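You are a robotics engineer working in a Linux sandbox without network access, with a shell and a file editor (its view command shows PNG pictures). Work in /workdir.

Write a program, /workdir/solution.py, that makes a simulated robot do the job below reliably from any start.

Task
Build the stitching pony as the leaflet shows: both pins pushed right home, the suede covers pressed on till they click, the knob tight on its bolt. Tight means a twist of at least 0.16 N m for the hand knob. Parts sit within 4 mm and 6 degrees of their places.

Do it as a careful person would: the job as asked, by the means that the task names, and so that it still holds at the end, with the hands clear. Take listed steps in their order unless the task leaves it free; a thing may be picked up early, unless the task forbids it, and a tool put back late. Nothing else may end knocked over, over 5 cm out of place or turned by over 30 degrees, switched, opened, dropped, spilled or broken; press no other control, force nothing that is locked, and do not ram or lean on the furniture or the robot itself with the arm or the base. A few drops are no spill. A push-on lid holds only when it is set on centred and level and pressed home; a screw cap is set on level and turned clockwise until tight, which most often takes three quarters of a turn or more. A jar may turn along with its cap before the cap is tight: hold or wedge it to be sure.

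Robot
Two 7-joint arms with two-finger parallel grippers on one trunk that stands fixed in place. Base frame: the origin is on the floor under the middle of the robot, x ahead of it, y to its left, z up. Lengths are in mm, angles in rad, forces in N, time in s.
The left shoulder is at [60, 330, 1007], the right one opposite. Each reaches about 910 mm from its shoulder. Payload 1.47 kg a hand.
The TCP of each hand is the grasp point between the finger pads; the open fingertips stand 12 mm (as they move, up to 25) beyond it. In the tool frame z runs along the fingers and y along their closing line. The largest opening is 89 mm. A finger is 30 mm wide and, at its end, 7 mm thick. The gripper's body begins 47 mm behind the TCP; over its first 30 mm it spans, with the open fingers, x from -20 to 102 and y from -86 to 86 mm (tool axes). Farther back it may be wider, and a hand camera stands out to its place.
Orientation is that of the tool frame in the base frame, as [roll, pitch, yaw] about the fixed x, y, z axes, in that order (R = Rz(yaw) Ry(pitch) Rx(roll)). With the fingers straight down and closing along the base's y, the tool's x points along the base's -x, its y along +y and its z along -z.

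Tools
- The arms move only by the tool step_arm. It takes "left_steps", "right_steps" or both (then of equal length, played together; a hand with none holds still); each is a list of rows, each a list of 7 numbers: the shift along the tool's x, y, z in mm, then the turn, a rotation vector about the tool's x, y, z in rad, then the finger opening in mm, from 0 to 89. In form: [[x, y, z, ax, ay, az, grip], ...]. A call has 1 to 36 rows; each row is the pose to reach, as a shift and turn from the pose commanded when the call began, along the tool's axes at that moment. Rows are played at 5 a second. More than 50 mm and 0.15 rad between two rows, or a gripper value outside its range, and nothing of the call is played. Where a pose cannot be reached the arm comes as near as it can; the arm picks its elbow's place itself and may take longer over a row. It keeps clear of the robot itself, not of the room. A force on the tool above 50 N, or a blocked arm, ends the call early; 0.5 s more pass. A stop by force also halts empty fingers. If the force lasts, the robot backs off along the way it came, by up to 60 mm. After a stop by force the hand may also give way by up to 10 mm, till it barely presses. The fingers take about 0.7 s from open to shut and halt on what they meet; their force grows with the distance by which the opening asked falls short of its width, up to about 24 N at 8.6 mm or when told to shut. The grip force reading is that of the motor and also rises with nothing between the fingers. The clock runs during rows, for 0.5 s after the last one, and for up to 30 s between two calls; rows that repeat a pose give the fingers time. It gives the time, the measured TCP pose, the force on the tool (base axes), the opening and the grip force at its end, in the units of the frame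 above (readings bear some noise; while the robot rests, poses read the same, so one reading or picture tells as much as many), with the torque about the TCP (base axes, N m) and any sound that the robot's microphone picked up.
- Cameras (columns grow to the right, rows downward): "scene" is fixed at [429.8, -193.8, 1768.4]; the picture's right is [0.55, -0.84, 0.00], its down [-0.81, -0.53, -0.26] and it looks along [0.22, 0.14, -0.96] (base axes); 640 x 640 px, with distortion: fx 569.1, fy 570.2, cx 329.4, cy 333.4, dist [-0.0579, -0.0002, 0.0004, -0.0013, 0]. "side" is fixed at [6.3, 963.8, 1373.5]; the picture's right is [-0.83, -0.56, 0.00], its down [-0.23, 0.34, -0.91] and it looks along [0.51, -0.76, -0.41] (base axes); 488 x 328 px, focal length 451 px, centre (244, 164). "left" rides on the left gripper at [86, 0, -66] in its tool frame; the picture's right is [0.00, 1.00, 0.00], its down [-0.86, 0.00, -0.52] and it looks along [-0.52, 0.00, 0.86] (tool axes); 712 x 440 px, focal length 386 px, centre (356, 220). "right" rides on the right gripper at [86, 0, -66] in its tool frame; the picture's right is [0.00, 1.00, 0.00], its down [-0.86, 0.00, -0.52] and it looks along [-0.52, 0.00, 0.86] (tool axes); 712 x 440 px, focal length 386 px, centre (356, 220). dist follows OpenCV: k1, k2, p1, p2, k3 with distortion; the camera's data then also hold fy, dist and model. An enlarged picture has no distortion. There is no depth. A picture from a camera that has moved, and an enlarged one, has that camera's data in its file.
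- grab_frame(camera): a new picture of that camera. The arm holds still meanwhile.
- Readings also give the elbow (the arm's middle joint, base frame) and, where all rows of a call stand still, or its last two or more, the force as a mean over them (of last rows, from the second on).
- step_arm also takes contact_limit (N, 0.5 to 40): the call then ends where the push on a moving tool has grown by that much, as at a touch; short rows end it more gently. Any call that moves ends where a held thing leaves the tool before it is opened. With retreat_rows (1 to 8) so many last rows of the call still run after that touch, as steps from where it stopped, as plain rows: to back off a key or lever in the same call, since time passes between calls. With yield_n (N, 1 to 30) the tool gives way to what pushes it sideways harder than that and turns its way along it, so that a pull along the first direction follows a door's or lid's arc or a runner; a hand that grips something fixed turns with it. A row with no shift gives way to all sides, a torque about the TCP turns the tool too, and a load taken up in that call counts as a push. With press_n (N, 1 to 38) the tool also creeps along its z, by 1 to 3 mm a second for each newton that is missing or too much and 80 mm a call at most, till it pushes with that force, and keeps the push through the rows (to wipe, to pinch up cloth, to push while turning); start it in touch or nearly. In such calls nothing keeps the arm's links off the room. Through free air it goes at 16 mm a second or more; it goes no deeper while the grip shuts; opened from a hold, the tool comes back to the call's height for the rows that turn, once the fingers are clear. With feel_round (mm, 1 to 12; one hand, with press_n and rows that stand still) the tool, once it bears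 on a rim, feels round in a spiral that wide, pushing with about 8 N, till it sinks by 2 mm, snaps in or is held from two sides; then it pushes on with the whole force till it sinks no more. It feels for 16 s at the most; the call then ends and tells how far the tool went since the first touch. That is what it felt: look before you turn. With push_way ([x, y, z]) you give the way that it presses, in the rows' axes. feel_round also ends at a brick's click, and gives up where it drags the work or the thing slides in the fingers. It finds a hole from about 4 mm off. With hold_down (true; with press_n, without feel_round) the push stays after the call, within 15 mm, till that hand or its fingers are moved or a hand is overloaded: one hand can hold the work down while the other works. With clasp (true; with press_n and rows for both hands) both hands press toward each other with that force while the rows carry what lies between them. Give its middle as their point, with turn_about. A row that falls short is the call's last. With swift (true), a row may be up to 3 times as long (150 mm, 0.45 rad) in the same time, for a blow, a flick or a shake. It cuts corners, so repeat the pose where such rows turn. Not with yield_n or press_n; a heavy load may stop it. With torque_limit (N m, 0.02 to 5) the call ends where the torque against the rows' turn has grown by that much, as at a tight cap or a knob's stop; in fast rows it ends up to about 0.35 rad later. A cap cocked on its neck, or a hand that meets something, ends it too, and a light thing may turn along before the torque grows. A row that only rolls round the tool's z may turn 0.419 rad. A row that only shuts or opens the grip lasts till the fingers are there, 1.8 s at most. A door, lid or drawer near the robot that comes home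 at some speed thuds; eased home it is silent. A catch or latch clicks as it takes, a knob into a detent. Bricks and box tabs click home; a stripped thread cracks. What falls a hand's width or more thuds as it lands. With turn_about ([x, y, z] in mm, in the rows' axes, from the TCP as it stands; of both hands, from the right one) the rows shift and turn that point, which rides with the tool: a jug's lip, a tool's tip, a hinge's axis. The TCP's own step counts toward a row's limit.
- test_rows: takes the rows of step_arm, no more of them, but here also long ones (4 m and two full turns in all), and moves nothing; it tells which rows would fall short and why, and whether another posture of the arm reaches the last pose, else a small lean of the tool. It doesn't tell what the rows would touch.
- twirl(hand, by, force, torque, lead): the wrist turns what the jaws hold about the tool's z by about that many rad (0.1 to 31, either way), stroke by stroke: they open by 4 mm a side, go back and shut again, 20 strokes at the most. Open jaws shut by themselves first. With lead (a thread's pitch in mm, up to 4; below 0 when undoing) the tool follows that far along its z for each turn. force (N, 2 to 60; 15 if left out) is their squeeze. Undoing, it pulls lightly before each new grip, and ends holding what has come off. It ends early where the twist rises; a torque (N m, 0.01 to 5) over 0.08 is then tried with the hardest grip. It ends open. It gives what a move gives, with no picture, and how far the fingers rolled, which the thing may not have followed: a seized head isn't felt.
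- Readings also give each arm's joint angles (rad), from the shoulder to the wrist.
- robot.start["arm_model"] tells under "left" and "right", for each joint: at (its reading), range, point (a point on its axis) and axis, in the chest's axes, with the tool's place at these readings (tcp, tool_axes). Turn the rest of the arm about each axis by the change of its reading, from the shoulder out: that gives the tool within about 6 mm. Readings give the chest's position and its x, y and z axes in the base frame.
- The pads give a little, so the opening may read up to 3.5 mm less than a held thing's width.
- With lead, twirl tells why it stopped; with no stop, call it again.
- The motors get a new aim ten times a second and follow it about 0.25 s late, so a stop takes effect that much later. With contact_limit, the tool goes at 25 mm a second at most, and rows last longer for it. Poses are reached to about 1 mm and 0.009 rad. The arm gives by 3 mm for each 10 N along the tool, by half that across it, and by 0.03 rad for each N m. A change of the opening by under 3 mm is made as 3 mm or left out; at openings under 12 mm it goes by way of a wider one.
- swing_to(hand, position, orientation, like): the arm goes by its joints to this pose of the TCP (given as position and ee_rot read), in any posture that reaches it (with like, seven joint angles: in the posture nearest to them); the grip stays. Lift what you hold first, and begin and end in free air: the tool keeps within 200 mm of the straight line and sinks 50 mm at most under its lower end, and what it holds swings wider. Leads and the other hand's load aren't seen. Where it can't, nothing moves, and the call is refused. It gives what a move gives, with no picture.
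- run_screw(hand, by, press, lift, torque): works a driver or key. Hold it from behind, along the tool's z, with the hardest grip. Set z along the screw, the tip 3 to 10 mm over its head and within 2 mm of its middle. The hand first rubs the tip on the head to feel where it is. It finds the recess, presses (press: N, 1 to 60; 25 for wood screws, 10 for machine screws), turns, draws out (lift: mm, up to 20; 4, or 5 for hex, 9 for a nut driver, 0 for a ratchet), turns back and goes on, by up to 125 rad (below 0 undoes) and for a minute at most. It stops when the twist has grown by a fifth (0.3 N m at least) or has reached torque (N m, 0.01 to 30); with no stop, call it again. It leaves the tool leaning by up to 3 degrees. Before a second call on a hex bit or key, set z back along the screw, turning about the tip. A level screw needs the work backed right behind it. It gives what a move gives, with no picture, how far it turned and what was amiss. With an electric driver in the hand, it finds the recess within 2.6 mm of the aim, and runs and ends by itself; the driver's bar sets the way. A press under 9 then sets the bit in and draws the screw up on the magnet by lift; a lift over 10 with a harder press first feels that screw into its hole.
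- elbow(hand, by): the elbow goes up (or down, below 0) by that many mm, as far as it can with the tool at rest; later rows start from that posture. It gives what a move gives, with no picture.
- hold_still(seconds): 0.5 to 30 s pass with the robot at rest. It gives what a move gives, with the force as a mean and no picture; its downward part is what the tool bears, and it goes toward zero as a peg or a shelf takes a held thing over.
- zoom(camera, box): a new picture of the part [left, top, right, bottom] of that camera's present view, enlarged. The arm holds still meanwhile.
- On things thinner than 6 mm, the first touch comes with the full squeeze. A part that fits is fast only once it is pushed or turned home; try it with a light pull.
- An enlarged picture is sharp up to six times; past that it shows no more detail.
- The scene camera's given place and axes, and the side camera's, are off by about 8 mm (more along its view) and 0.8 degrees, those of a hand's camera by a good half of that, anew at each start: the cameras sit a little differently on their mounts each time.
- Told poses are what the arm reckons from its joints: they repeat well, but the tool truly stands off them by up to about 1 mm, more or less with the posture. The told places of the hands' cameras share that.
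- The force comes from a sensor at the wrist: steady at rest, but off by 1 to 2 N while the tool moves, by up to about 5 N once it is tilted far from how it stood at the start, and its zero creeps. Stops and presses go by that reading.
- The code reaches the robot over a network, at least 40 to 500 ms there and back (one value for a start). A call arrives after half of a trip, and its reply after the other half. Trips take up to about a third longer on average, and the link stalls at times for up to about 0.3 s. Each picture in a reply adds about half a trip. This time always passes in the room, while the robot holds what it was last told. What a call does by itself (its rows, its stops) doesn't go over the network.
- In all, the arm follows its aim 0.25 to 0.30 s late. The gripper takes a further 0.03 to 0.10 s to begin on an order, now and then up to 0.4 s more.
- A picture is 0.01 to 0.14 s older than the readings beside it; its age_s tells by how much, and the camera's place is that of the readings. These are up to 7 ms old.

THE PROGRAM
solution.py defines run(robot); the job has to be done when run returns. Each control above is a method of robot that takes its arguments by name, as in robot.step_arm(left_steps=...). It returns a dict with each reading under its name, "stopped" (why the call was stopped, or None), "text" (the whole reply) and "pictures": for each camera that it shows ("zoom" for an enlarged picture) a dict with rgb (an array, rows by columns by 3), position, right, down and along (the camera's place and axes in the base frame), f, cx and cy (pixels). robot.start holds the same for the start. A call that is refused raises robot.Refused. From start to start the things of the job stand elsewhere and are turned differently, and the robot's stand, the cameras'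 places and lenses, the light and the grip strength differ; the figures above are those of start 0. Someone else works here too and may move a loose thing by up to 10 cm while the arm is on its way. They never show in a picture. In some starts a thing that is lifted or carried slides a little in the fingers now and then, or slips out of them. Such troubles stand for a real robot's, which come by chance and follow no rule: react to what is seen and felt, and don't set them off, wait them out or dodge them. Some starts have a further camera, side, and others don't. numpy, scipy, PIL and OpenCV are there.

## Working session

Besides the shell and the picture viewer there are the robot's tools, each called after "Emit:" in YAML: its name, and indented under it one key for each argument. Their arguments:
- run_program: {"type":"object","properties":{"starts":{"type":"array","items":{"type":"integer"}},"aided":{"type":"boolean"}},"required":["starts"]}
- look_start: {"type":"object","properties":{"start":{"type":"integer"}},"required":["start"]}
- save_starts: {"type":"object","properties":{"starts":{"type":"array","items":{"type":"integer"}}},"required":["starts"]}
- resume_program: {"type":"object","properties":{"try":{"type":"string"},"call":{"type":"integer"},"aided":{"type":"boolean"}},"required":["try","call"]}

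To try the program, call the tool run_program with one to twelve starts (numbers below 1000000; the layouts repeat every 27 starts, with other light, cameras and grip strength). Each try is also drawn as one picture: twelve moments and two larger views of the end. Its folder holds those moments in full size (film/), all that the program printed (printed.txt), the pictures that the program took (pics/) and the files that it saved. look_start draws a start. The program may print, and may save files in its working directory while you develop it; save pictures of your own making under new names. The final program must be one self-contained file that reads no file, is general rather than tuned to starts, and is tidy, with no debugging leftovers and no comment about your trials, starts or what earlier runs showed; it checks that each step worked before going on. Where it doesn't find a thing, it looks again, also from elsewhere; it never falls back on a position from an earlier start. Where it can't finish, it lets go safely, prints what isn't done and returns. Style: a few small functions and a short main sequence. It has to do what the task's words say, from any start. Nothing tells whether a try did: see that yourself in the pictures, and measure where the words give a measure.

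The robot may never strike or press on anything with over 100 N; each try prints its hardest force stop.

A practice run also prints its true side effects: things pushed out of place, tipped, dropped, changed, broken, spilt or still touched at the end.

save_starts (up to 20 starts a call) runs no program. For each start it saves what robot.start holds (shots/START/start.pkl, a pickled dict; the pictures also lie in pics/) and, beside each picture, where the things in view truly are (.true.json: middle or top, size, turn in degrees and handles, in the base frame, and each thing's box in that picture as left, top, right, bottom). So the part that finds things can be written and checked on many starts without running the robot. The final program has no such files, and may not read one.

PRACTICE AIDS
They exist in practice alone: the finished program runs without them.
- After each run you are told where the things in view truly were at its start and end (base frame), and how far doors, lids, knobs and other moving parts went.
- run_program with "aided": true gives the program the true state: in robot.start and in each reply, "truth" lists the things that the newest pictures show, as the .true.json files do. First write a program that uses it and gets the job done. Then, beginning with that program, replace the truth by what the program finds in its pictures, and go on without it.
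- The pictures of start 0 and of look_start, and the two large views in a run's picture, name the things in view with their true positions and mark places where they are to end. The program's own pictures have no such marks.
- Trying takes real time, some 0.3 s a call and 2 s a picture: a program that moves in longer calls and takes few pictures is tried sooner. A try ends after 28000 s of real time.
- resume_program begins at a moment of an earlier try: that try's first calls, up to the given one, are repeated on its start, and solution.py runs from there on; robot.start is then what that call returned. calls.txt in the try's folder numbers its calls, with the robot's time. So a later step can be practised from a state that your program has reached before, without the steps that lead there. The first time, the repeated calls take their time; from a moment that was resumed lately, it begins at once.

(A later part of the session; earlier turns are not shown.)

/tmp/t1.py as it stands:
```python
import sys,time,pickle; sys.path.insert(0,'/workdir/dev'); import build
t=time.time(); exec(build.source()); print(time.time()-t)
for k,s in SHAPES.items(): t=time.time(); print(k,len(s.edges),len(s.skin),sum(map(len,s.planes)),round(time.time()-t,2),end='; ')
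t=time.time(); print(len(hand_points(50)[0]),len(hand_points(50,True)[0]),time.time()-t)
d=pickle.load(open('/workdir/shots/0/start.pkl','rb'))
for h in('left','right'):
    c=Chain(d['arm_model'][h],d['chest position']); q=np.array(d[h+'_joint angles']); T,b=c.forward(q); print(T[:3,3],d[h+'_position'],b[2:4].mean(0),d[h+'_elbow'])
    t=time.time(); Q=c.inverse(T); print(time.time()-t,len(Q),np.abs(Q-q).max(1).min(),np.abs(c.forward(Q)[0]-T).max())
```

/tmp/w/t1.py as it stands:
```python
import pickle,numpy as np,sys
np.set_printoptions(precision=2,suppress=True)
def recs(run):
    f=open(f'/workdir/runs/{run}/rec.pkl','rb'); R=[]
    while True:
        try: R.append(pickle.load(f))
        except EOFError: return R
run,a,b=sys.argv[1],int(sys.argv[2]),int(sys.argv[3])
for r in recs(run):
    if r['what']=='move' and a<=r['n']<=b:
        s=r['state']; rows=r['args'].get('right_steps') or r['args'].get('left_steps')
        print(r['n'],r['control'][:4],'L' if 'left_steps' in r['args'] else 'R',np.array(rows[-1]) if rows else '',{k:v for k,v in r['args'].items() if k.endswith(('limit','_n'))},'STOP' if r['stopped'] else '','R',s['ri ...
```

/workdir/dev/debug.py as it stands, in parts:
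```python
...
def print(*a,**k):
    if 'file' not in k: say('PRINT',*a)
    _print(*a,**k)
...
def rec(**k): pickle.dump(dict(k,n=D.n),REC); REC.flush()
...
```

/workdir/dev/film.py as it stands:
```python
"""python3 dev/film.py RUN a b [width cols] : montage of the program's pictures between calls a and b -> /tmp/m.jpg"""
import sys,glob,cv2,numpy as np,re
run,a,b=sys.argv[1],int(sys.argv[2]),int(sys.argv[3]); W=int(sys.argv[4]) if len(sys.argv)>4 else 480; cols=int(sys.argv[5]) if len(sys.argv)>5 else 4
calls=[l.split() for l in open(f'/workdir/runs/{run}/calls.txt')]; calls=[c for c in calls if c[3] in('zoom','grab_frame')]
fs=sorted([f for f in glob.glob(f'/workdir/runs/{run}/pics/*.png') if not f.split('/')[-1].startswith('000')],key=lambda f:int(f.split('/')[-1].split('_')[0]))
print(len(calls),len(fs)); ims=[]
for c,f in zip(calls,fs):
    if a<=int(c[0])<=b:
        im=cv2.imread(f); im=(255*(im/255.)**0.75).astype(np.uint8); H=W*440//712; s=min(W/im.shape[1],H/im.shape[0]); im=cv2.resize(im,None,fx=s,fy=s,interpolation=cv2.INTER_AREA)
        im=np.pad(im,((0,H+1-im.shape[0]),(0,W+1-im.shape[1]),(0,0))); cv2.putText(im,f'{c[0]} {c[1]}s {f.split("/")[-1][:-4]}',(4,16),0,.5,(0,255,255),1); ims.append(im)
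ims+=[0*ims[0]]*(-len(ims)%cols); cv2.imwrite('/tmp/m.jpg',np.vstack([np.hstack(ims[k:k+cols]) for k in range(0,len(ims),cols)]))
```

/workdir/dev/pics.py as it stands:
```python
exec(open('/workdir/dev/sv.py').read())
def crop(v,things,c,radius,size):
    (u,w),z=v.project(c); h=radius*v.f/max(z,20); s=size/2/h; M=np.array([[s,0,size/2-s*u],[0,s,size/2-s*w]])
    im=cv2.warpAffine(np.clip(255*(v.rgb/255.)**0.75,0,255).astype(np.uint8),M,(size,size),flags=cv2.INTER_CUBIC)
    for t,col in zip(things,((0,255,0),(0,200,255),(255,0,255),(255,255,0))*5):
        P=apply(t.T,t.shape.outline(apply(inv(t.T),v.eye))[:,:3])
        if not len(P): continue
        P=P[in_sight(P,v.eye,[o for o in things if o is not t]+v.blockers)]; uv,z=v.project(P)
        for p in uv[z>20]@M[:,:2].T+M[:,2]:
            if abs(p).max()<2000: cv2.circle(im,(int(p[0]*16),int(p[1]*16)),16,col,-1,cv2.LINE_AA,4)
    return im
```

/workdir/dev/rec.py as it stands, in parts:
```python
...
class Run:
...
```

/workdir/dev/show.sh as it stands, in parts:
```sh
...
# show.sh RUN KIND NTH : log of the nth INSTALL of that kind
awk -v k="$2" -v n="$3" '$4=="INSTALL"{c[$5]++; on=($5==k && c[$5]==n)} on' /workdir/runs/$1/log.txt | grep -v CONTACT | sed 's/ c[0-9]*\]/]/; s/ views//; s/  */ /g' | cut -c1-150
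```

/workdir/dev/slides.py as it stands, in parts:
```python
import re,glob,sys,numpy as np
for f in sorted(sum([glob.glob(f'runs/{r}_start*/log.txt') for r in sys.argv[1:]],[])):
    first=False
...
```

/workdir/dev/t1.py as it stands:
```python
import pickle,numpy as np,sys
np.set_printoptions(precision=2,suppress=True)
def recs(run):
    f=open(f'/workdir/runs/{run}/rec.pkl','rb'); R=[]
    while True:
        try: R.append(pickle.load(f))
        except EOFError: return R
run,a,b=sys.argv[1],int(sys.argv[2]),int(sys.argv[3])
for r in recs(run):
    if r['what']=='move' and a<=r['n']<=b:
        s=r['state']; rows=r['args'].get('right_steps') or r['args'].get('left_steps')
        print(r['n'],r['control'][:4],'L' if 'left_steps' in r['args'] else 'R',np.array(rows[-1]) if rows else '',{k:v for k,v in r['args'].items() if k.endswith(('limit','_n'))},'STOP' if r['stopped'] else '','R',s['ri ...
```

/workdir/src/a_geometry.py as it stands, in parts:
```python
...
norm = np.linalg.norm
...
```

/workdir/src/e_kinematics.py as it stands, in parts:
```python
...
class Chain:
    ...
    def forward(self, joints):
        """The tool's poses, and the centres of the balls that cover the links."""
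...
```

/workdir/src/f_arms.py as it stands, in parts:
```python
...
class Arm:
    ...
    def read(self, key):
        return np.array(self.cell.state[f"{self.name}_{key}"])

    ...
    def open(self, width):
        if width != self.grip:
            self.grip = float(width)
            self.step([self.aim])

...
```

View /workdir/runs/042_start112/film.png

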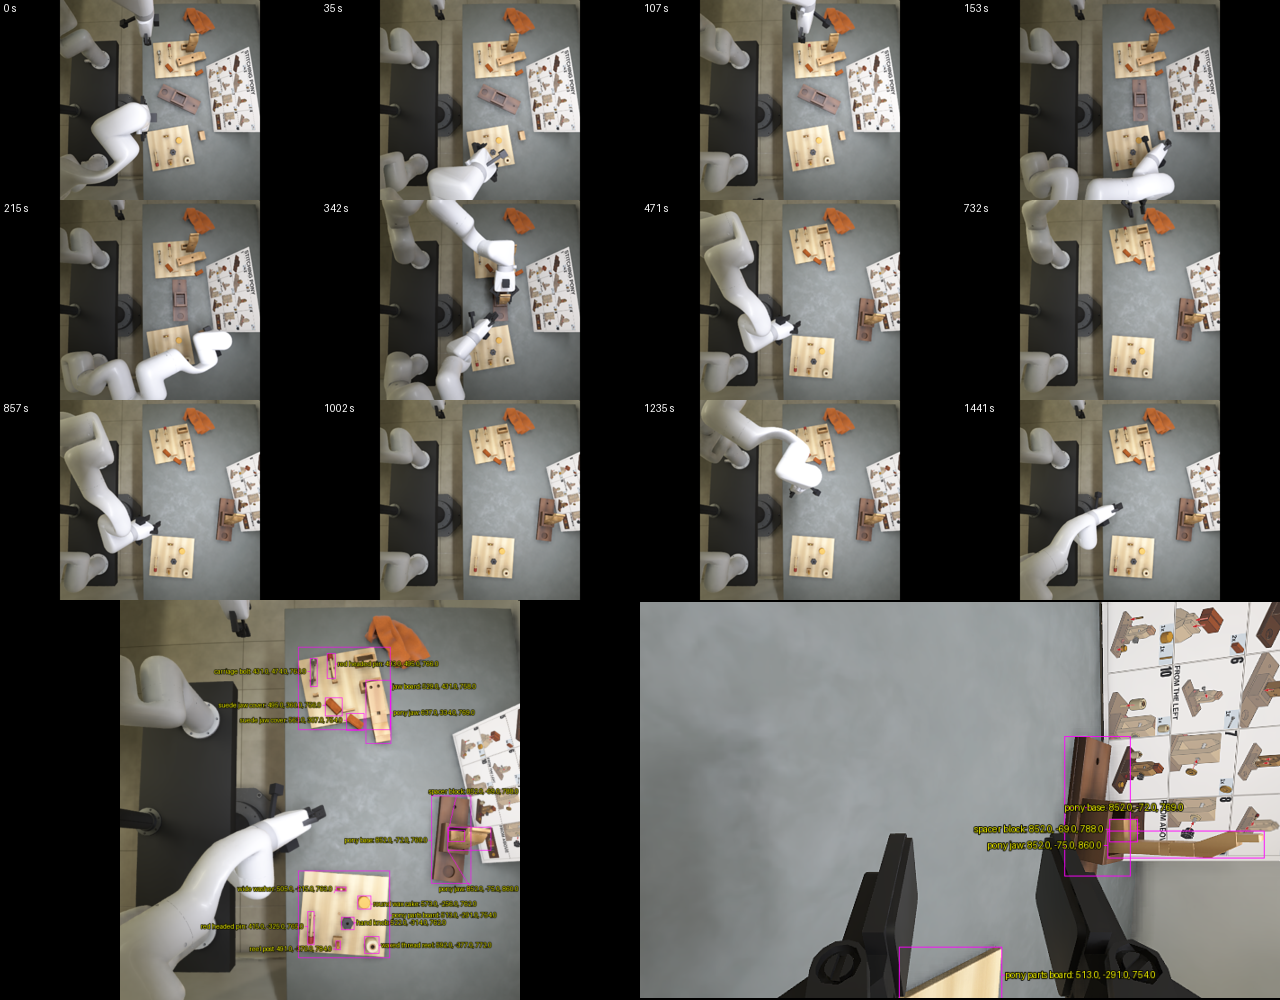

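```bash
cd /workdir; export OMP_NUM_THREADS=1 OPENBLAS_NUM_THREADS=1; cat > dev/sw.py <<'E'
exec(open('/workdir/dev/rec.py').read())
import sys
np.set_printoptions(precision=2,suppress=True,linewidth=200)
run,a,b=sys.argv[1],int(sys.argv[2]),int(sys.argv[3]); R=Run(run); ev=None
for r in R.recs:
    if 'things' in r and r['n']<=a: ev=r
    if r['what'] in('move','refused') and a<=r['n']<=b:
        if r['control']!='swing_to': print(r['n'],r['what'],r['control'],r.get('stopped')); continue
        h=r['args']['hand']; arm=getattr(R.cell,h); q0=r['before'][h][0]; q1=np.array(r['args']['like'])
        if r['what']=='refused': print(r['n'],'refused',r['text']); continue
        q=np.array(r['state'][h+'_joint angles']); P=arm.chain.forward(np.linspace(q0,q1,9))[0][:,:3,3]; bow=P-np.linspace(P[0],P[-1],9)
        print(r['n'],h,f"dt {r['dt']:.1f} dq {np.abs(q1-q0).max():.2f} err {np.abs(q-q1).max():.2f} from",P[0].round(),'to',P[-1].round(),f'bow {norm(bow,axis=1).max():.0f} dip {min(P[0,2],P[-1,2])-P[:,2].min():.0f}',r['stopped'],'\n    q0',q0,'q1',q1,'F',r['state'][h+'_force'])
E
python3 dev/sw.py 042_start112 246 262; python3 dev/film.py 042_start112 239 257 640 3
```

```text
246 move step_arm None
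247 left dt 2.4 dq 1.09 err 0.01 from [629. 303. 905.] to [559. 168. 910.] bow 22 dip 17 None 
    q0 [ 0.42  0.61 -0.13  1.49 -0.65  1.41 -0.97] q1 [0.24 0.4  0.02 1.66 0.14 1.3  0.13] F [-1.4, 0.6, -5.0]
248 left dt 1.4 dq 0.54 err 0.01 from [559. 168. 910.] to [529. 260. 911.] bow 2 dip 0 None 
    q0 [0.25 0.4  0.01 1.66 0.14 1.3  0.13] q1 [ 0.26  0.2  -0.25  1.96  0.35  1.18  0.67] F [-0.3, -0.1, -3.5]
249 left dt 1.5 dq 0.60 err 0.03 from [530. 259. 911.] to [570.  81. 923.] bow 10 dip 2 None 
    q0 [ 0.25  0.19 -0.24  1.97  0.35  1.16  0.67] q1 [0.08 0.29 0.15 1.96 0.95 0.94 1.19] F [-2.7, -0.2, -5.0]
250 right dt 2.7 dq 0.68 err 0.02 from [ 280. -445. 1077.] to [ 370. -493. 1005.] bow 20 dip 0 None 
    q0 [-0.18 -0.81 -0.18  2.37 -0.13  1.57 -0.31] q1 [ 0.17 -0.47 -0.19  2.48 -0.82  1.34 -0.91] F [0.1, 0.7, -0.2]
251 right dt 1.6 dq 0.69 err 0.03 from [ 371. -493. 1005.] to [ 488. -378.  931.] bow 25 dip 0 None 
    q0 [ 0.15 -0.46 -0.18  2.48 -0.81  1.33 -0.92] q1 [ 0.52 -0.13 -0.2   2.6  -1.5   1.1  -1.51] F [-0.1, 0.8, 0.2]
252 right dt 1.9 dq 0.53 err 0.07 from [ 487. -378.  931.] to [ 547. -174.  917.] bow 19 dip 0 None 
    q0 [ 0.49 -0.13 -0.17  2.6  -1.5   1.09 -1.51] q1 [ 0.67  0.07 -0.07  2.51 -2.02  0.98 -1.99] F [0.1, 0.6, 0.1]
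253 right dt 1.4 dq 0.52 err 0.00 from [ 546. -174.  917.] to [469.  43. 854.] bow 18 dip 0 None 
    q0 [ 0.61  0.07 -0.01  2.51 -2.02  0.98 -1.99] q1 [ 0.83  0.28  0.05  2.41 -2.55  0.86 -2.46] F [-0.1, 0.5, 0.2]
258 move step_arm None
259 move step_arm None
260 right dt 2.3 dq 1.17 err 0.01 from [443.  32. 896.] to [ 497. -410. 1070.] bow 94 dip 0 None 
    q0 [ 0.84  0.09  0.07  2.51 -2.47  0.8  -2.54] q1 [ 0.33 -0.36 -0.06  2.44 -1.3   1.18 -1.42] F [0.5, 1.1, 0.1]
261 right dt 2.1 dq 1.17 err 0.00 from [ 497. -411. 1070.] to [ 280. -445. 1077.] bow 70 dip 9 None 
    q0 [ 0.32 -0.36 -0.05  2.44 -1.3   1.18 -1.43] q1 [-0.18 -0.81 -0.18  2.37 -0.13  1.57 -0.31] F [0.5, 0.6, -0.1]
262 move step_arm None
451 451
```

View /tmp/m.jpg

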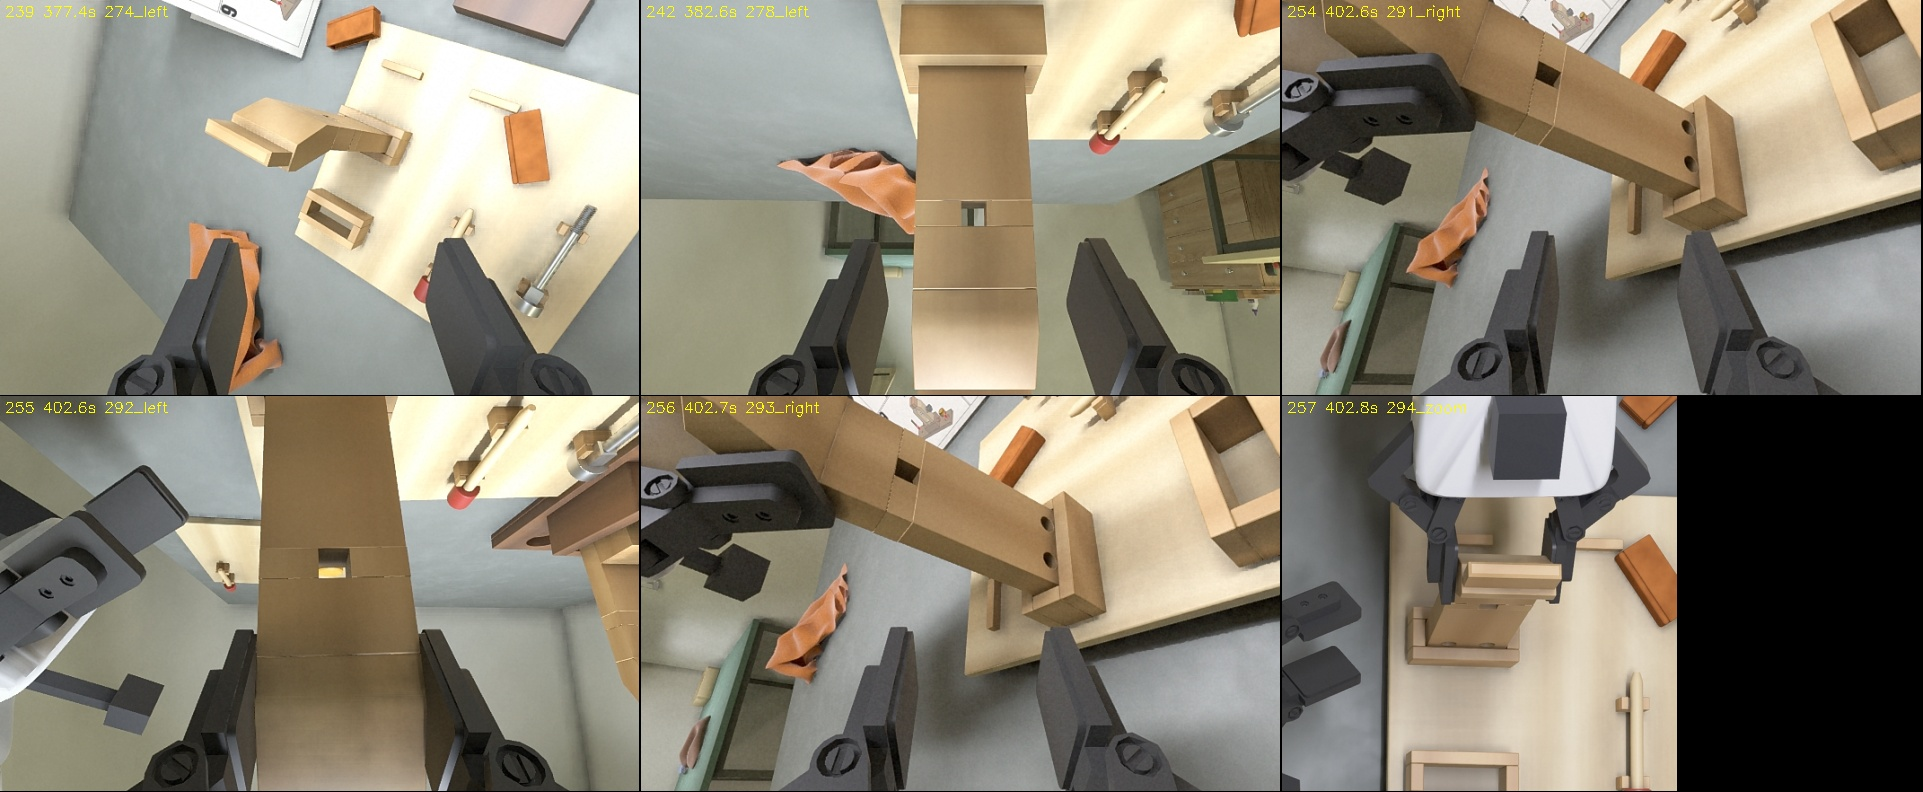

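```bash
cd /workdir; export OMP_NUM_THREADS=1 OPENBLAS_NUM_THREADS=1; cat dev/slides.py; grep -B3 "slipped out" runs/04[0-2]_*/log.txt | grep -v "^--" | sed 's/runs\///; s/\/log.txt//; s/ c[0-9]*\]/]/; s/  */ /g' | cut -c1-170; python3 dev/t1.py 042_start112 243 249
```

```text
import re,glob,sys,numpy as np
for f in sorted(sum([glob.glob(f'runs/{r}_start*/log.txt') for r in sys.argv[1:]],[])):
    first=False
    for l in open(f):
        if ' PUT ' in l: first=True
        if 'slipped' in l: print(f.split('/')[1],'SLIP',l.strip()[:100])
        m=re.search(r'\[(\d+) .*load (\w+) tool d \[(.*?)\] r \[(.*?)\] share ([\d.]+)/(\d+) (\d) views true\[(.*?)\]',l)
        if m:
            d,r,t=(np.array(m.group(k).split(),float) for k in (3,4,8))
            if first and (np.linalg.norm(d)>3.5 or np.linalg.norm(t)>4 and m.group(2) not in('base',)): print(f.split('/')[1],m.group(1),m.group(2),'d',d,'r',r,'share',m.group(5),m.group(7),'true',t)
            first=False
040_start18-[118 203s] recheck jaw d[ 0.1 -0.5 0.1] r[ 0.7 0. -0.1] share 0.87/153 1 views true[ 0.6 -0. 0.7]
040_start18-[121 207s] width 16.0 F [0. 0. 0.6]
040_start18-[122 210s] > stopped in row 8 (left hand): the held thing left the tool
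040_start18:[122 210s] PRINT Starting this step afresh: the jaw slipped out of the left hand
040_start6-[122 215s] recheck jaw d[0. 0.9 0.2] r[-0. 0.2 0.1] share 0.84/221 1 views true[ 0.4 0.6 -0.2]
040_start6-[125 221s] width 49.9 F [-0.2 -0.8 0.1]
040_start6-[126 222s] > stopped in row 6 (right hand): the held thing left the tool
040_start6:[126 222s] PRINT Starting this step afresh: the jaw slipped out of the right hand
041_start256-[90 145s] recheck spacer d[-0.2 1.2 0.1] r[-0.9 -0.2 -0.1] share 0.93/104 1 views true[-0.1 0.5 -0.1]
041_start256-[93 150s] width 30.0 F [-0.3 0. 0.3]
041_start256-[94 152s] > stopped in row 6 (right hand): the held thing left the tool
041_start256:[94 152s] PRINT Starting this step afresh: the spacer slipped out of the right hand
041_start256-[736 1121s] recheck post d[-0.7 0.5 -0.8] r[-0.2 -0.5 0. ] share 0.85/93 1 views true[-0. 0.9 -0.3]
041_start256-[739 1128s] width 10.0 F [0.1 0.2 0. ]
041_start256-[740 1129s] > stopped in row 6 (right hand): the held thing left the tool
041_start256:[740 1129s] PRINT Starting this step afresh: the post slipped out of the right hand
042_start112-[95 166s] recheck spacer d[0.6 0.1 0.1] r[ 0.5 -0.5 -0.8] share 0.94/104 1 views true[0.4 0.1 1.8]
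042_start112-[98 171s] width 30.0 F [0.3 0.6 0.1]
042_start112-[99 172s] > stopped in row 7 (right hand): the held thing left the tool
042_start112:[99 172s] PRINT Starting this step afresh: the spacer slipped out of the right hand
042_start141-[96 196s] recheck base d[-0.2 0.4 -1. ] r[ 0.1 -0.1 0.2] share 0.84/883 2 views true[-0.7 1.2 0.7]
042_start141-[96 196s] load spacer tool d [ 1.8 -0. 1.3] r [0. 1.7 0. ] share 0.40/181 2 views true[-1. 0.5 20. ]
042_start141-[97 199s] > stopped in row 3 (right hand): the held thing left the tool
042_start141:[97 199s] PRINT Starting this step afresh: the spacer slipped out of the right hand
042_start204-[59 114s] recheck base d[-0.1 -0.1 0.5] r[-0.1 0.1 0. ] share 0.92/508 1 views true[-0. 0.8 0.5]
042_start204-[62 120s] width 76.0 F [-0.1 0.1 0.1]
042_start204-[63 122s] > stopped in row 8 (right hand): the held thing left the tool
042_start204:[63 122s] PRINT Starting this step afresh: the base slipped out of the right hand
042_start316-[734 1214s] PUT post
042_start316-[735 1214s] REFUSED swing_to was refused: it found no way there; nothing moved
042_start316-[736 1219s] > heard: thud, thud | stopped in row 21 (right hand): the held thing left the tool
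042_start316:[736 1219s] PRINT Starting this step afresh: the post slipped out of the right hand
042_start54-[65 125s] width 76.0 F [-0.4 1.1 0.4]
042_start54-[66 128s] PUT base STAGE [605.6 3.2 740. ] up[0. 0. 1.]
042_start54-[67 130s] > stopped (left hand): the held thing left the tool
042_start54:[67 130s] PRINT Starting this step afresh: the base slipped out of the left hand
042_start54-[87 163s] recheck base d[ 0.1 -0. -0.1] r[0.1 0. 0.1] share 0.93/458 1 views true[0.8 0.1 0.7]
042_start54-[90 168s] width 76.0 F [ 0.4 -0.2 -0.6]
042_start54-[91 171s] > stopped in row 8 (left hand): the held thing left the tool
042_start54:[91 171s] PRINT Starting this step afresh: the base slipped out of the left hand
243 step L [ 0.33 -0.31 29.9  -0.   -0.   -0.   63.  ] {}  R [280.0, -445.2, 1077.2] [0.4, 0.5, -0.3] L [631.1, 282.4, 866.0] [0.1, 0.1, 0.1]
244 step L [ 0.02  0.07 29.95 -0.    0.    0.   63.  ] {'contact_limit': 7}  R [280.1, -445.2, 1077.2] [0.2, 0.4, 0.0] L [629.5, 302.9, 845.0] [0.0, 0.3, 0.3]
245 step L [0. 0. 0. 0. 0. 0. 0.] {}  R [280.1, -445.2, 1077.2] [0.5, 0.3, -0.3] L [629.5, 303.1, 845.0] [-0.1, 0.2, 0.6]
246 step L [-42.1   -0.1  -42.75   0.     0.     0.     0.  ] {}  R [280.1, -445.2, 1077.2] [0.2, 0.5, 0.0] L [629.5, 302.7, 905.1] [-0.6, -0.4, -0.7]
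247 swin R  {}  R [280.1, -445.2, 1077.2] [0.1, 0.6, -0.2] L [558.0, 167.1, 909.2] [-1.4, 0.6, -5.0]
248 swin R  {}  R [280.3, -445.0, 1077.2] [0.1, 0.6, 0.1] L [529.0, 260.1, 910.1] [-0.3, -0.1, -3.5]
249 swin R  {}  R [280.0, -445.4, 1077.1] [0.0, 0.7, -0.2] L [569.0, 80.1, 923.0] [-2.7, -0.2, -5.0]
```

```bash
cd /workdir; export OMP_NUM_THREADS=1 OPENBLAS_NUM_THREADS=1; for r in 040 041 042; do python3 dev/slides.py $r; done 2>&1 | cut -c1-200
```

```text
040_start1 272 pin d [ 2.4  0.7 -2.5] r [-0.2 -0.2 -0.3] share 0.82 3 true [-0.4 -0.4 -0.3]
040_start1 928 post d [-4.4  0.7  2.1] r [-0.8 -2.7  1.2] share 0.82 2 true [1.  1.2 0.2]
040_start17 134 jaw d [5.2 0.9 2.9] r [-0.1 -0.2 -0. ] share 0.83 2 true [1.2 0.9 0.2]
040_start18 SLIP [122 210s c64] PRINT Starting this step afresh: the jaw slipped out of the left hand
040_start18 288 pin d [-2.4 -0.2 -3.7] r [0.2 3.1 0.2] share 0.91 3 true [-0.3  0.3  0.1]
040_start19 159 jaw d [ 0.2  0.  -0.1] r [-0.   0.4  0. ] share 0.45 1 true [ 0.5  1.2 22.9]
040_start19 222 jaw d [ 0.2 -0.  -0.4] r [ 0.  -0.3 -0. ] share 0.50 3 true [ 0.4 -0.  23.6]
040_start19 487 cover d [ 0.6 -0.  -0.1] r [ 0.   2.2 -0. ] share 0.67 3 true [-0.7 -0.5  4.7]
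040_start4 289 pin d [ 0.3  0.2 -3.9] r [-0.2 -5.5 -0. ] share 0.84 2 true [0.2 1.7 0. ]
040_start4 480 bolt d [-0.1  0.2  0.7] r [-0.1  0.4 -0.1] share 0.48 3 true [-0.6  0.8 -5.9]
040_start4 607 knob d [-1.5  0.6 -3.2] r [0.5 1.9 0.3] share 0.71 3 true [-0.5  0.4  2. ]
040_start4 797 post d [ 1.2 -0.1 -5.1] r [0.4 1.2 0.3] share 0.68 3 true [0.4 2.2 6.5]
040_start4 885 post d [-0.1 -0.  -0. ] r [0.  0.1 0. ] share 0.54 1 true [1.9 2.4 9.2]
040_start6 SLIP [126 222s c56] PRINT Starting this step afresh: the jaw slipped out of the right hand
040_start6 344 pin d [ 4.6  0.9 -0.7] r [ 0.  -0.6 -0.8] share 0.83 2 true [-0.3  0.4  0.2]
041_start200 218 pin d [-0.6  1.1 -3.5] r [-0.2 -0.5 -1. ] share 0.77 3 true [-1.5 -0.4  3.1]
041_start256 SLIP [94 152s c31] PRINT Starting this step afresh: the spacer slipped out of the right hand
041_start256 SLIP [740 1129s c138] PRINT Starting this step afresh: the post slipped out of the right hand
041_start57 413 bolt d [-1.9 -0.1  0.4] r [-0.  -3.1  0.1] share 0.67 3 true [-4.1 -0.2 -0.4]
041_start86 184 jaw d [-0.9 -0.4  3.6] r [ 0.  0. -0.] share 0.82 3 true [ 0.   0.8 -1.8]
042_start112 SLIP [99 172s c43] PRINT Starting this step afresh: the spacer slipped out of the right hand
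042_start112 210 jaw d [ 4.4 -0.8  1.3] r [-0.  -2.7 -0. ] share 0.88 3 true [0.  0.2 0.3]
042_start141 96 spacer d [ 1.8 -0.   1.3] r [0.  1.7 0. ] share 0.40 2 true [-1.   0.5 20. ]
042_start141 SLIP [97 199s c52] PRINT Starting this step afresh: the spacer slipped out of the right hand
042_start176 491 washer d [2.9 0.2 2.8] r [-0.  -0.7  0.6] share 0.91 3 true [ 1.4 -0.8  1.4]
042_start176 692 wax d [-4.7  0.1  0.5] r [-0.1  1.3 -0.1] share 0.92 3 true [ 1.7 -0.4 -0. ]
042_start204 SLIP [63 122s c42] PRINT Starting this step afresh: the base slipped out of the right hand
042_start232 188 jaw d [ 6.  -0.4  1.2] r [ 0.  -1.5 -0. ] share 0.82 2 true [-0.5 -0.9 -0.3]
042_start232 531 bolt d [ 2.2 -0.3  5.9] r [-0.1  2.1  0.2] share 0.72 3 true [-0.5 -1.1 -1.2]
042_start260 272 pin d [-3.8 -0.3  3.3] r [-0.1  2.   0.1] share 0.75 2 true [ 3.3 -4.4 -2.9]
042_start260 609 bolt d [ 0.2 -0.   0.6] r [0.  0.7 0. ] share 0.39 2 true [-2.6  0.7  6.8]
042_start316 174 jaw d [ 5.5 -0.1  5.1] r [ 0.   0.4 -0. ] share 0.90 1 true [ 0.6 -0.6  1.5]
042_start316 SLIP [736 1219s c186] PRINT Starting this step afresh: the post slipped out of the right hand
042_start316 809 post d [1.1 1.1 7.9] r [ 0.2 22.9 -1.5] share 0.81 3 true [-0.1  1.   1.2]
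042_start54 SLIP [67 130s c39] PRINT Starting this step afresh: the base slipped out of the left hand
042_start54 SLIP [91 171s c43] PRINT Starting this step afresh: the base slipped out of the left hand
042_start54 230 jaw d [10.4 -1.3  8.9] r [ 0.1 -0.8 -0.1] share 0.85 3 true [-0.  -0.5  0.4]
042_start54 569 knob d [-0.1 -0.  -0.5] r [-0.   0.5  0. ] share 0.37 3 true [ -0.1 -14.2   1.3]
042_start54 681 knob d [ 0. -0.  0.] r [-0. -0.  0.] share 0.38 1 true [-0.1 -0.  16.3]
042_start82 72 base d [-2.1  0.1  3.8] r [ 0.   0.8 -0.1] share 0.93 1 true [ 0.8 -0.4  0.7]
```

```bash
cd /workdir; export OMP_NUM_THREADS=1 OPENBLAS_NUM_THREADS=1; cat > dev/lg.sh <<'E'
#!/bin/bash
# lg.sh RUN from_call to_call
awk -v a=$2 -v b=$3 '{n=substr($1,2)+0; if(n>=a&&n<=b)print}' /workdir/runs/$1/log.txt | grep -v "CONTACT" | sed 's/ c[0-9]*\]/]/; s/ views//; s/  */ /g' | cut -c1-${4:-180}
E
bash dev/lg.sh 042_start141 78 150; python3 dev/t1.py 042_start141 84 98; python3 dev/film.py 042_start141 84 112 640 3
```

```text
[78 161s] find base [ 560.5 -158.2 770.6] up [0.0, -0.0, 1.0] 0.86 2 true[0.5 0.8 1.6]
[78 161s] INSTALL spacer
[78 161s] LOCATE spacer
[82 170s] find spacer [ 799.2 -336.4 770.2] up [-0.0, 0.0, 1.0] 0.75 2 true[1.2 0.6 2.2]
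[82 170s] grip spacer right price 3.4 w 30 z [0.36, -0.35, -0.87] -> [0.5, -0.01, -0.87] local [ 0. 1.7 62.9]
[86 180s] recheck spacer d[ 0.1 0.8 -0.2] r[-0.5 0.1 0. ] share 0.91/59 1 true[1.3 1.4 2. ]
[89 186s] width 30.0 F [ 0. -0.7 -0.5]
[90 188s] PUT spacer
[96 196s] recheck base d[-0.2 0.4 -1. ] r[ 0.1 -0.1 0.2] share 0.84/883 2 true[-0.7 1.2 0.7]
[96 196s] load spacer tool d [ 1.8 -0. 1.3] r [0. 1.7 0. ] share 0.40/181 2 true[-1. 0.5 20. ]
[97 199s] > stopped in row 3 (right hand): the held thing left the tool
[97 199s] PRINT Starting this step afresh: the spacer slipped out of the right hand
[97 199s] CLEAR_HANDS
[102 213s] LAY_BASE
[102 213s] LOCATE base
[107 221s] find base [ 585.5 -161.5 769.8] up [0.0, -0.0, 1.0] 0.71 2 true[0.5 1.5 0.8]
[107 221s] grip base right price 1.8 w 75.5 z [-0.0, -0.0, -1.0] -> [-0.0, 0.0, -1.0] local [ 0. 0. 46.7]
[111 230s] recheck base d[-0.5 -2. 0.2] r[-0.1 -0.2 -0. ] share 0.57/497 1 true[ 0.1 -0.5 1. ]
[114 236s] width 88.5 F [-0.2 0. -0.3]
[114 236s] PRINT Starting this step afresh: the right hand got no good hold on the base
[114 236s] CLEAR_HANDS
[117 243s] LAY_BASE
[117 243s] LOCATE base
[122 252s] find base [ 585.9 -162.3 770.3] up [0.0, 0.0, 1.0] 0.70 2 true[0.9 0.7 1.3]
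[122 252s] grip base right price 1.8 w 75.5 z [0.01, -0.5, -0.86] -> [0.0, -0.5, -0.87] local [-0.3 0. 46.6]
[125 258s] recheck base d[0. 0. 0.] r[0. 0. 0.] share 0.31/335 1 true[ 10.9 -23.3 1.3]
[125 258s] width 88.5 F [-0.8 -2.6 -0.2]
[125 258s] PRINT Starting this step afresh: the base isn't where it was
[125 258s] CLEAR_HANDS
[128 265s] LAY_BASE
[128 265s] LOCATE base
[135 276s] find base [ 575.5 -139.2 770.7] up [0.0, 0.0, 1.0] 0.69 4 true[ 0.5 -0.2 1.7]
[139 283s] find base [ 575.6 -138.8 770. ] up [0.0, 0.0, 1.0] 0.64 2 true[0.6 0.2 1. ]
[139 283s] grip base right price 1.8 w 75.5 z [0.0, -0.0, -1.0] -> [-0.0, 0.0, -1.0] local [ 0. 0. 46.7]
[141 287s] recheck base d[-0.3 -1. -0.3] r[-0. -0.2 0. ] share 0.62/497 1 true[ 0.3 -0.7 0.7]
[144 292s] width 88.5 F [-0.3 0.1 -0.2]
[144 292s] PRINT Starting this step afresh: the right hand got no good hold on the base
[144 292s] CLEAR_HANDS
[147 299s] LAY_BASE
[147 299s] LOCATE base
84 swin R  {}  R [742.0, -337.5, 872.0] [0.2, 0.4, -0.6] L [280.2, 444.7, 1077.4] [0.1, 0.0, 0.1]
85 swin R  {}  R [777.1, -313.2, 856.6] [-0.3, -0.5, -0.5] L [280.1, 444.8, 1077.4] [0.2, 0.2, 0.1]
87 step R [-0.26 -0.24 29.64 -0.01  0.01 -0.   43.  ] {}  R [787.0, -323.6, 831.7] [-0.1, -0.6, -0.5] L [280.2, 444.7, 1077.4] [0.2, 0.1, 0.1]
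88 step R [-0.07 -0.25 30.27  0.    0.   -0.   43.  ] {'contact_limit': 7}  R [798.5, -334.5, 805.9] [-0.2, -0.6, -0.5] L [280.2, 444.8, 1077.4] [0.3, 0.1, 0.0]
89 step R [0. 0. 0. 0. 0. 0. 0.] {}  R [798.2, -334.3, 805.5] [0.0, -0.7, -0.5] L [280.1, 444.7, 1077.4] [0.2, 0.2, 0.1]
90 step R [ 30.27   0.59 -51.8    0.     0.     0.     0.  ] {}  R [797.8, -334.5, 865.0] [-0.1, -0.3, -1.2] L [280.2, 444.7, 1077.4] [0.2, 0.1, 0.1]
91 swin R  {}  R [559.1, -156.9, 878.1] [-0.2, 1.3, 1.9] L [280.0, 444.8, 1077.3] [0.2, 0.0, 0.1]
92 swin R  {}  R [558.7, -157.0, 877.5] [-0.8, 1.3, 3.2] L [485.7, 203.0, 1022.0] [0.3, 1.7, -0.7]
93 swin R  {}  R [558.8, -157.2, 877.4] [-0.4, 1.7, 2.6] L [557.1, -28.1, 893.2] [0.4, 2.3, -1.9]
97 step R [-7.37  0.88  9.77  0.   -0.03 -0.    0.  ] {} STOP R [558.0, -159.6, 863.9] [0.5, 0.8, -0.2] L [557.2, -27.3, 893.1] [0.3, 2.4, -1.7]
98 step L [  1.3   42.4  -26.47   0.     0.     0.    89.  ] {'contact_limit': 15}  R [558.0, -159.3, 863.9] [0.5, 1.0, -0.3] L [557.6, -28.7, 943.5] [0.4, 2.5, -1.9]
75 75
```

View /tmp/m.jpg

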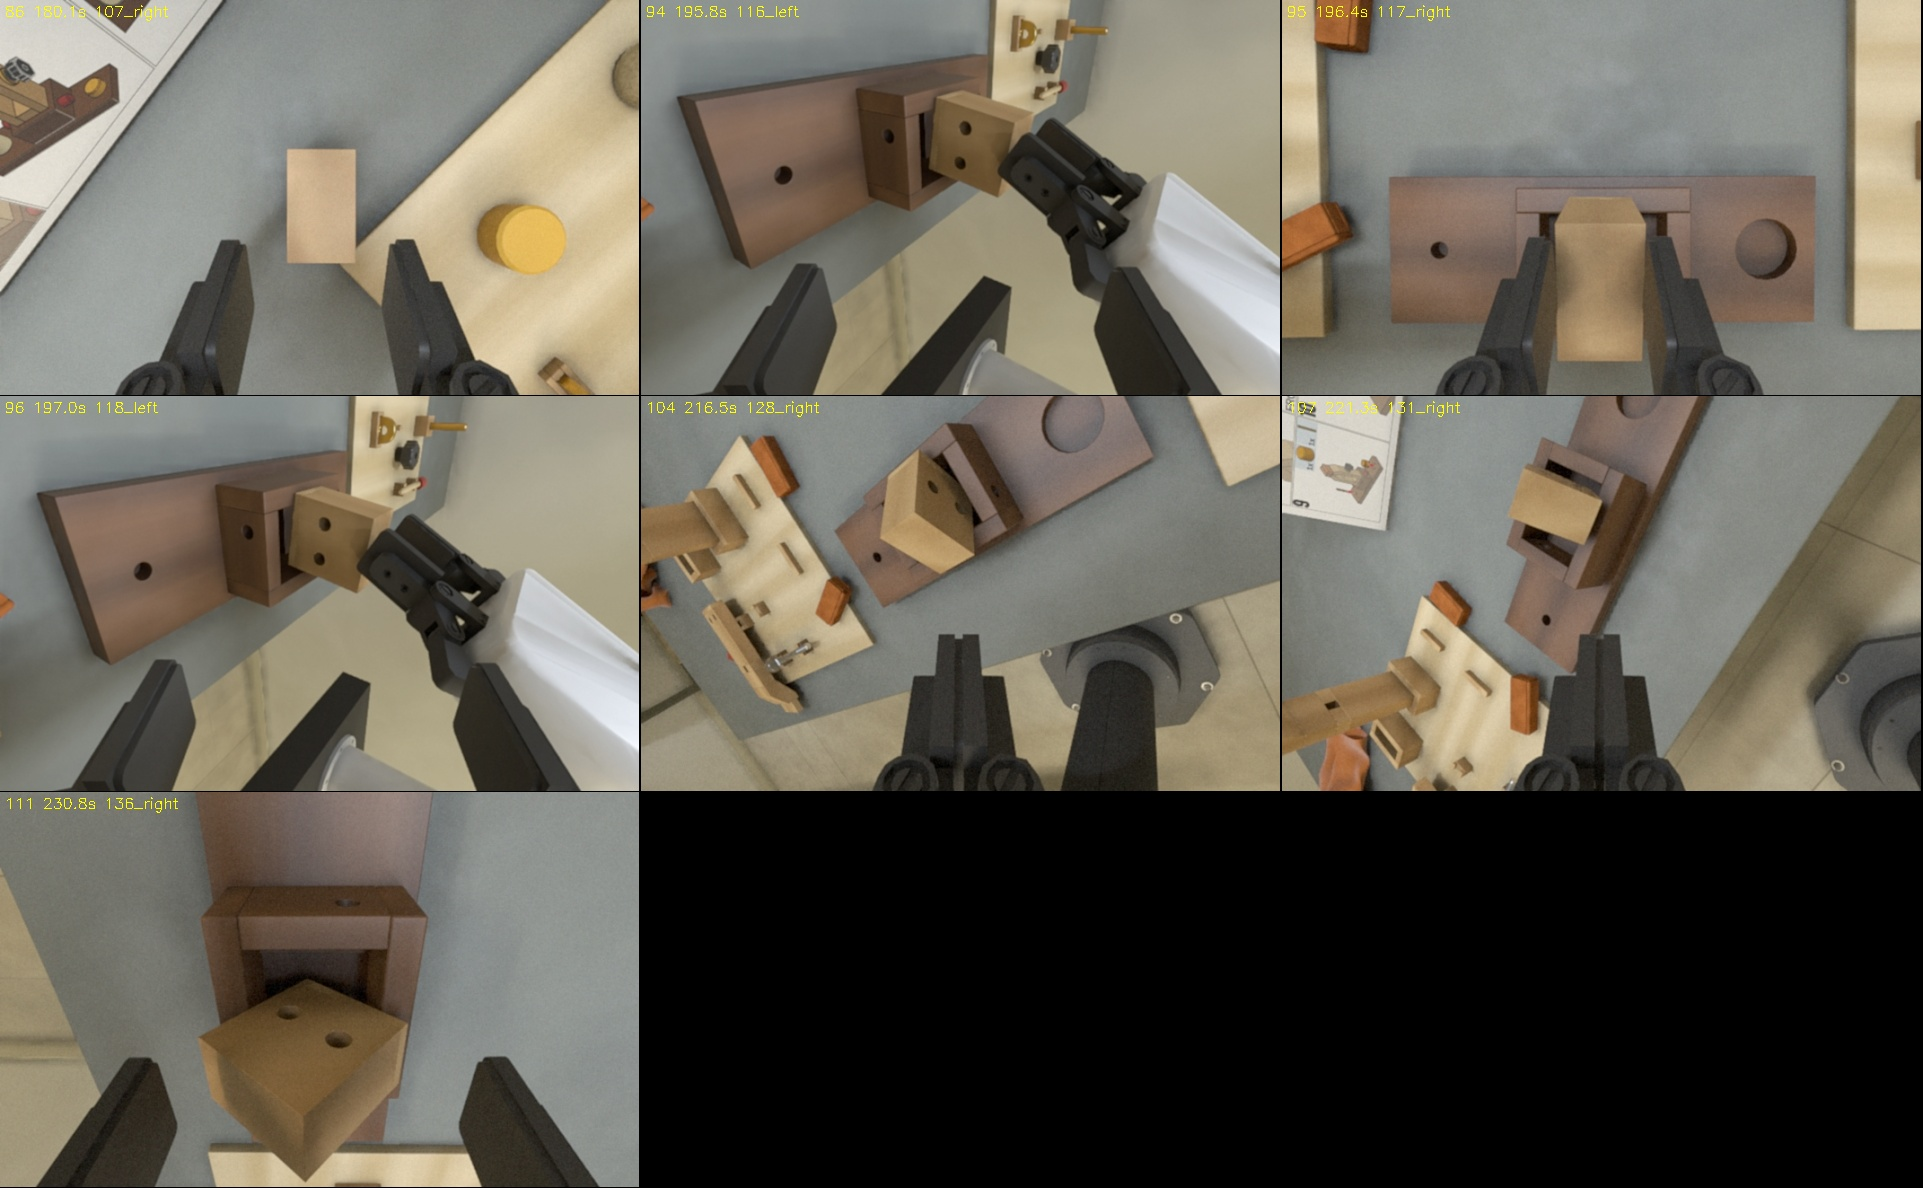

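```bash
cd /workdir; n=$(grep -n "INSTALL knob" runs/042_start204/log.txt | head -1 | cut -d: -f1); tail -n +$n runs/042_start204/log.txt | grep -v "CONTACT\|recheck\|LOCATE\|width" | sed 's/ c[0-9]*\]/]/; s/ views//; s/  */ /g' | cut -c1-170 | head -70
```

```text
[504 849s] INSTALL knob
[510 860s] find knob [ 548.5 -256.7 763. ] up [-0.04, -0.01, 1.0] 0.84 2 true[0.5 0.3 1. ]
[510 860s] grip knob right price 3.2 w 35.8 z [0.1, -0.52, -0.85] -> [0.13, 0.48, -0.87] local [ 3.8 6.5 32.1]
[518 890s] PUT knob STAGE [659.1 13.8 740. ] up[0. 0. 1.]
[521 895s] load knob tool d [-0.2 0. -0.1] r [0. 0.2 0. ] share 0.61/132 1 true[-0.4 2. 0.8]
[523 899s] push 6 short 1.3 side [0.2 0.2 0. ] F [ 0.3 -0.1 -0.3] w 35.5
[524 899s] load knob tool d [-0.2 0. -0.2] r [ 0. -0. 0.] share 0.63/134 1 true[-0.2 1.2 0.9]
[526 902s] rest knob short 1.4 fast False
[526 902s] INSTALL knob
[534 915s] find knob [659.1 14.2 753.7] up [0.03, 0.01, 1.0] 0.84 2 true[0.1 0.2 0.7]
[534 915s] grip knob left price 3.7 w 35.8 z [-0.03, -0.02, -1.0] -> [-0.0, 0.0, -1.0] local [-0. 0. 34.1]
[541 943s] PUT knob STAGE [659.1 13.8 740. ] up[0. 0. 1.]
[543 944s] load knob tool d [-0.1 -0. -0.1] r [-0. 0.6 -0. ] share 0.64/149 1 true[ 1.2 -0.3 2.1]
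[545 947s] push 6 short 1.7 side [ 0.7 -0. 0. ] F [ 1.1 -0.7 1.4] w 36.0
[546 947s] load knob tool d [-0. -0. 0.] r [-0. 0.5 -0. ] share 0.66/151 1 true[ 1.2 -1. 1.6]
[548 950s] rest knob short 2.1 fast False
[548 950s] INSTALL knob
[554 958s] find knob [660. 13.6 754.1] up [0.02, -0.0, 1.0] 0.85 2 true[ 0. -0.4 1.1]
[556 979s] grip knob right price 3.5 w 35.8 z [0.05, 0.25, -0.97] -> [0.07, 0.25, -0.97] local [ 2. 3.4 33.6]
[564 993s] PUT knob STAGE [659.1 13.8 740. ] up[0. 0. 1.]
[566 994s] load knob tool d [-0.4 0. -0.3] r [-0. 0.7 -0. ] share 0.68/136 1 true[-0.4 2.1 0.6]
[568 998s] push 6 short 0.9 side [ 0. -0.5 0. ] F [ 0. 0.3 -0.2] w 36.0
[569 998s] load knob tool d [-0.1 0. -0. ] r [0. 0.8 0. ] share 0.73/136 1 true[-0.1 1.7 0.6]
[571 1001s] rest knob short 1.1 fast False
[571 1001s] INSTALL knob
[579 1014s] find knob [659.7 13.1 754.2] up [0.04, -0.01, 1.0] 0.84 2 true[0.7 0.1 1.2]
[579 1014s] grip knob left price 3.7 w 35.8 z [-0.04, -0.0, -1.0] -> [0.0, -0.0, -1.0] local [ 0. -0. 34.1]
[586 1041s] PUT knob STAGE [659.1 13.8 740. ] up[0. 0. 1.]
[588 1042s] load knob tool d [-0.4 -0. -0.3] r [-0. 0.8 0. ] share 0.71/147 1 true[ 1.1 -0.6 1.8]
[590 1046s] push 6 short 1.1 side [ 0.9 -0.1 0. ] F [ 0.8 -0.8 1.3] w 36.0
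[591 1046s] load knob tool d [-0.1 -0. 0. ] r [-0. 0.7 0. ] share 0.73/141 1 true[ 0. -0.8 1.2]
[593 1049s] rest knob short 1.7 fast False
[593 1049s] INSTALL knob
[599 1056s] find knob [659.4 13.8 754.4] up [-0.01, -0.04, 1.0] 0.84 2 true[ 0.4 -0.2 1.4]
[599 1056s] grip knob left price 3.6 w 35.8 z [0.03, -0.25, -0.97] -> [0.07, -0.25, -0.97] local [-3.9 0. 33.6]
[607 1084s] PUT knob STAGE [659.1 13.8 740. ] up[0. 0. 1.]
[609 1085s] load knob tool d [-0. 0. 0.1] r [-0. 0.4 0. ] share 0.74/137 1 true[-0.8 0.1 0.8]
[611 1088s] push 6 short 1.0 side [-0.1 -0.3 0. ] F [ 0.7 -0.7 1.2] w 36.0
[612 1088s] load knob tool d [ 0. -0. 0.2] r [-0. 0.4 0. ] share 0.75/137 1 true[-0.5 -0.2 0.7]
[614 1092s] rest knob short 1.2 fast False
[614 1092s] INSTALL knob
[621 1099s] find knob [660.3 13. 753.9] up [0.02, -0.01, 1.0] 0.85 2 true[0.3 0. 0.9]
[621 1099s] grip knob left price 3.6 w 35.8 z [-0.02, 0.01, -1.0] -> [0.0, -0.0, -1.0] local [ 0. 0. 34.1]
[628 1126s] PUT knob STAGE [659.1 13.8 740. ] up[0. 0. 1.]
[630 1127s] load knob tool d [-0. -0. 0.1] r [ 0. 0.7 -0. ] share 0.69/137 1 true[-0.2 -0.4 1.2]
[632 1130s] push 6 short 1.1 side [0.6 0.2 0. ] F [ 1.1 -0.7 1.3] w 36.0
[633 1130s] load knob tool d [-0. -0. 0.1] r [-0. 0.8 0. ] share 0.75/139 1 true[-0. -0.3 1. ]
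[635 1134s] rest knob short 1.5 fast False
[635 1134s] INSTALL knob
[641 1141s] find knob [659.5 14.6 754.6] up [0.03, 0.03, 1.0] 0.87 2 true[0.5 0.6 1.6]
[641 1141s] grip knob left price 3.8 w 35.8 z [0.03, -0.25, -0.97] -> [0.07, -0.25, -0.97] local [ 3.4 -2. 33.6]
[648 1169s] PUT knob STAGE [659.1 13.8 740. ] up[0. 0. 1.]
[651 1172s] load knob tool d [-0.2 -0. -0. ] r [-0. 0.2 0. ] share 0.73/140 1 true[-0.5 1. 1.2]
[653 1176s] push 6 short 0.4 side [ 0.5 -0.8 0. ] F [ 1. -0.5 0.9] w 36.0
[654 1176s] load knob tool d [ 0. -0. 0.2] r [-0. 0.2 0. ] share 0.75/140 1 true[-0.2 0.8 0.4]
[656 1179s] rest knob short 0.9 fast False
[656 1179s] INSTALL knob
[663 1188s] find knob [660.6 12.3 753.9] up [-0.02, 0.03, 1.0] 0.84 2 true[0.6 0.3 0.9]
[663 1188s] grip knob left price 3.7 w 35.8 z [-0.02, 0.02, -1.0] -> [-0.0, 0.0, -1.0] local [ 0. -0. 34.1]
[670 1216s] PUT knob STAGE [659.1 13.8 740. ] up[0. 0. 1.]
[672 1217s] load knob tool d [-0. -0. 0.1] r [-0. 0.3 -0. ] share 0.67/147 1 true[ 0.5 -0.5 1.7]
[674 1221s] push 6 short 1.6 side [0.6 0.1 0. ] F [ 0.9 -0.2 0.7] w 36.0
[675 1221s] load knob tool d [-0.1 -0. -0.1] r [-0. 0.6 0. ] share 0.67/139 1 true[ 0.9 -0.6 1.8]
[677 1224s] rest knob short 2.3 fast False
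[677 1224s] INSTALL knob
[683 1236s] find knob [659.4 13.9 754.4] up [0.0, 0.04, 1.0] 0.82 2 true[ 0.4 -0.1 1.4]
[683 1236s] grip knob left price 3.8 w 35.8 z [0.04, -0.22, -0.98] -> [0.07, -0.25, -0.97] local [ 2. 3.4 33.6]
[690 1262s] PUT knob STAGE [659.1 13.8 740. ] up[0. 0. 1.]
[693 1265s] load knob tool d [-0. -0. 0.1] r [ 0. 0.2 -0. ] share 0.70/144 1 true[ 0.2 -0.5 2.4]
[695 1269s] push 6 short 1.8 side [0.2 0.3 0. ] F [ 0.6 -0.9 0.7] w 36.0
```

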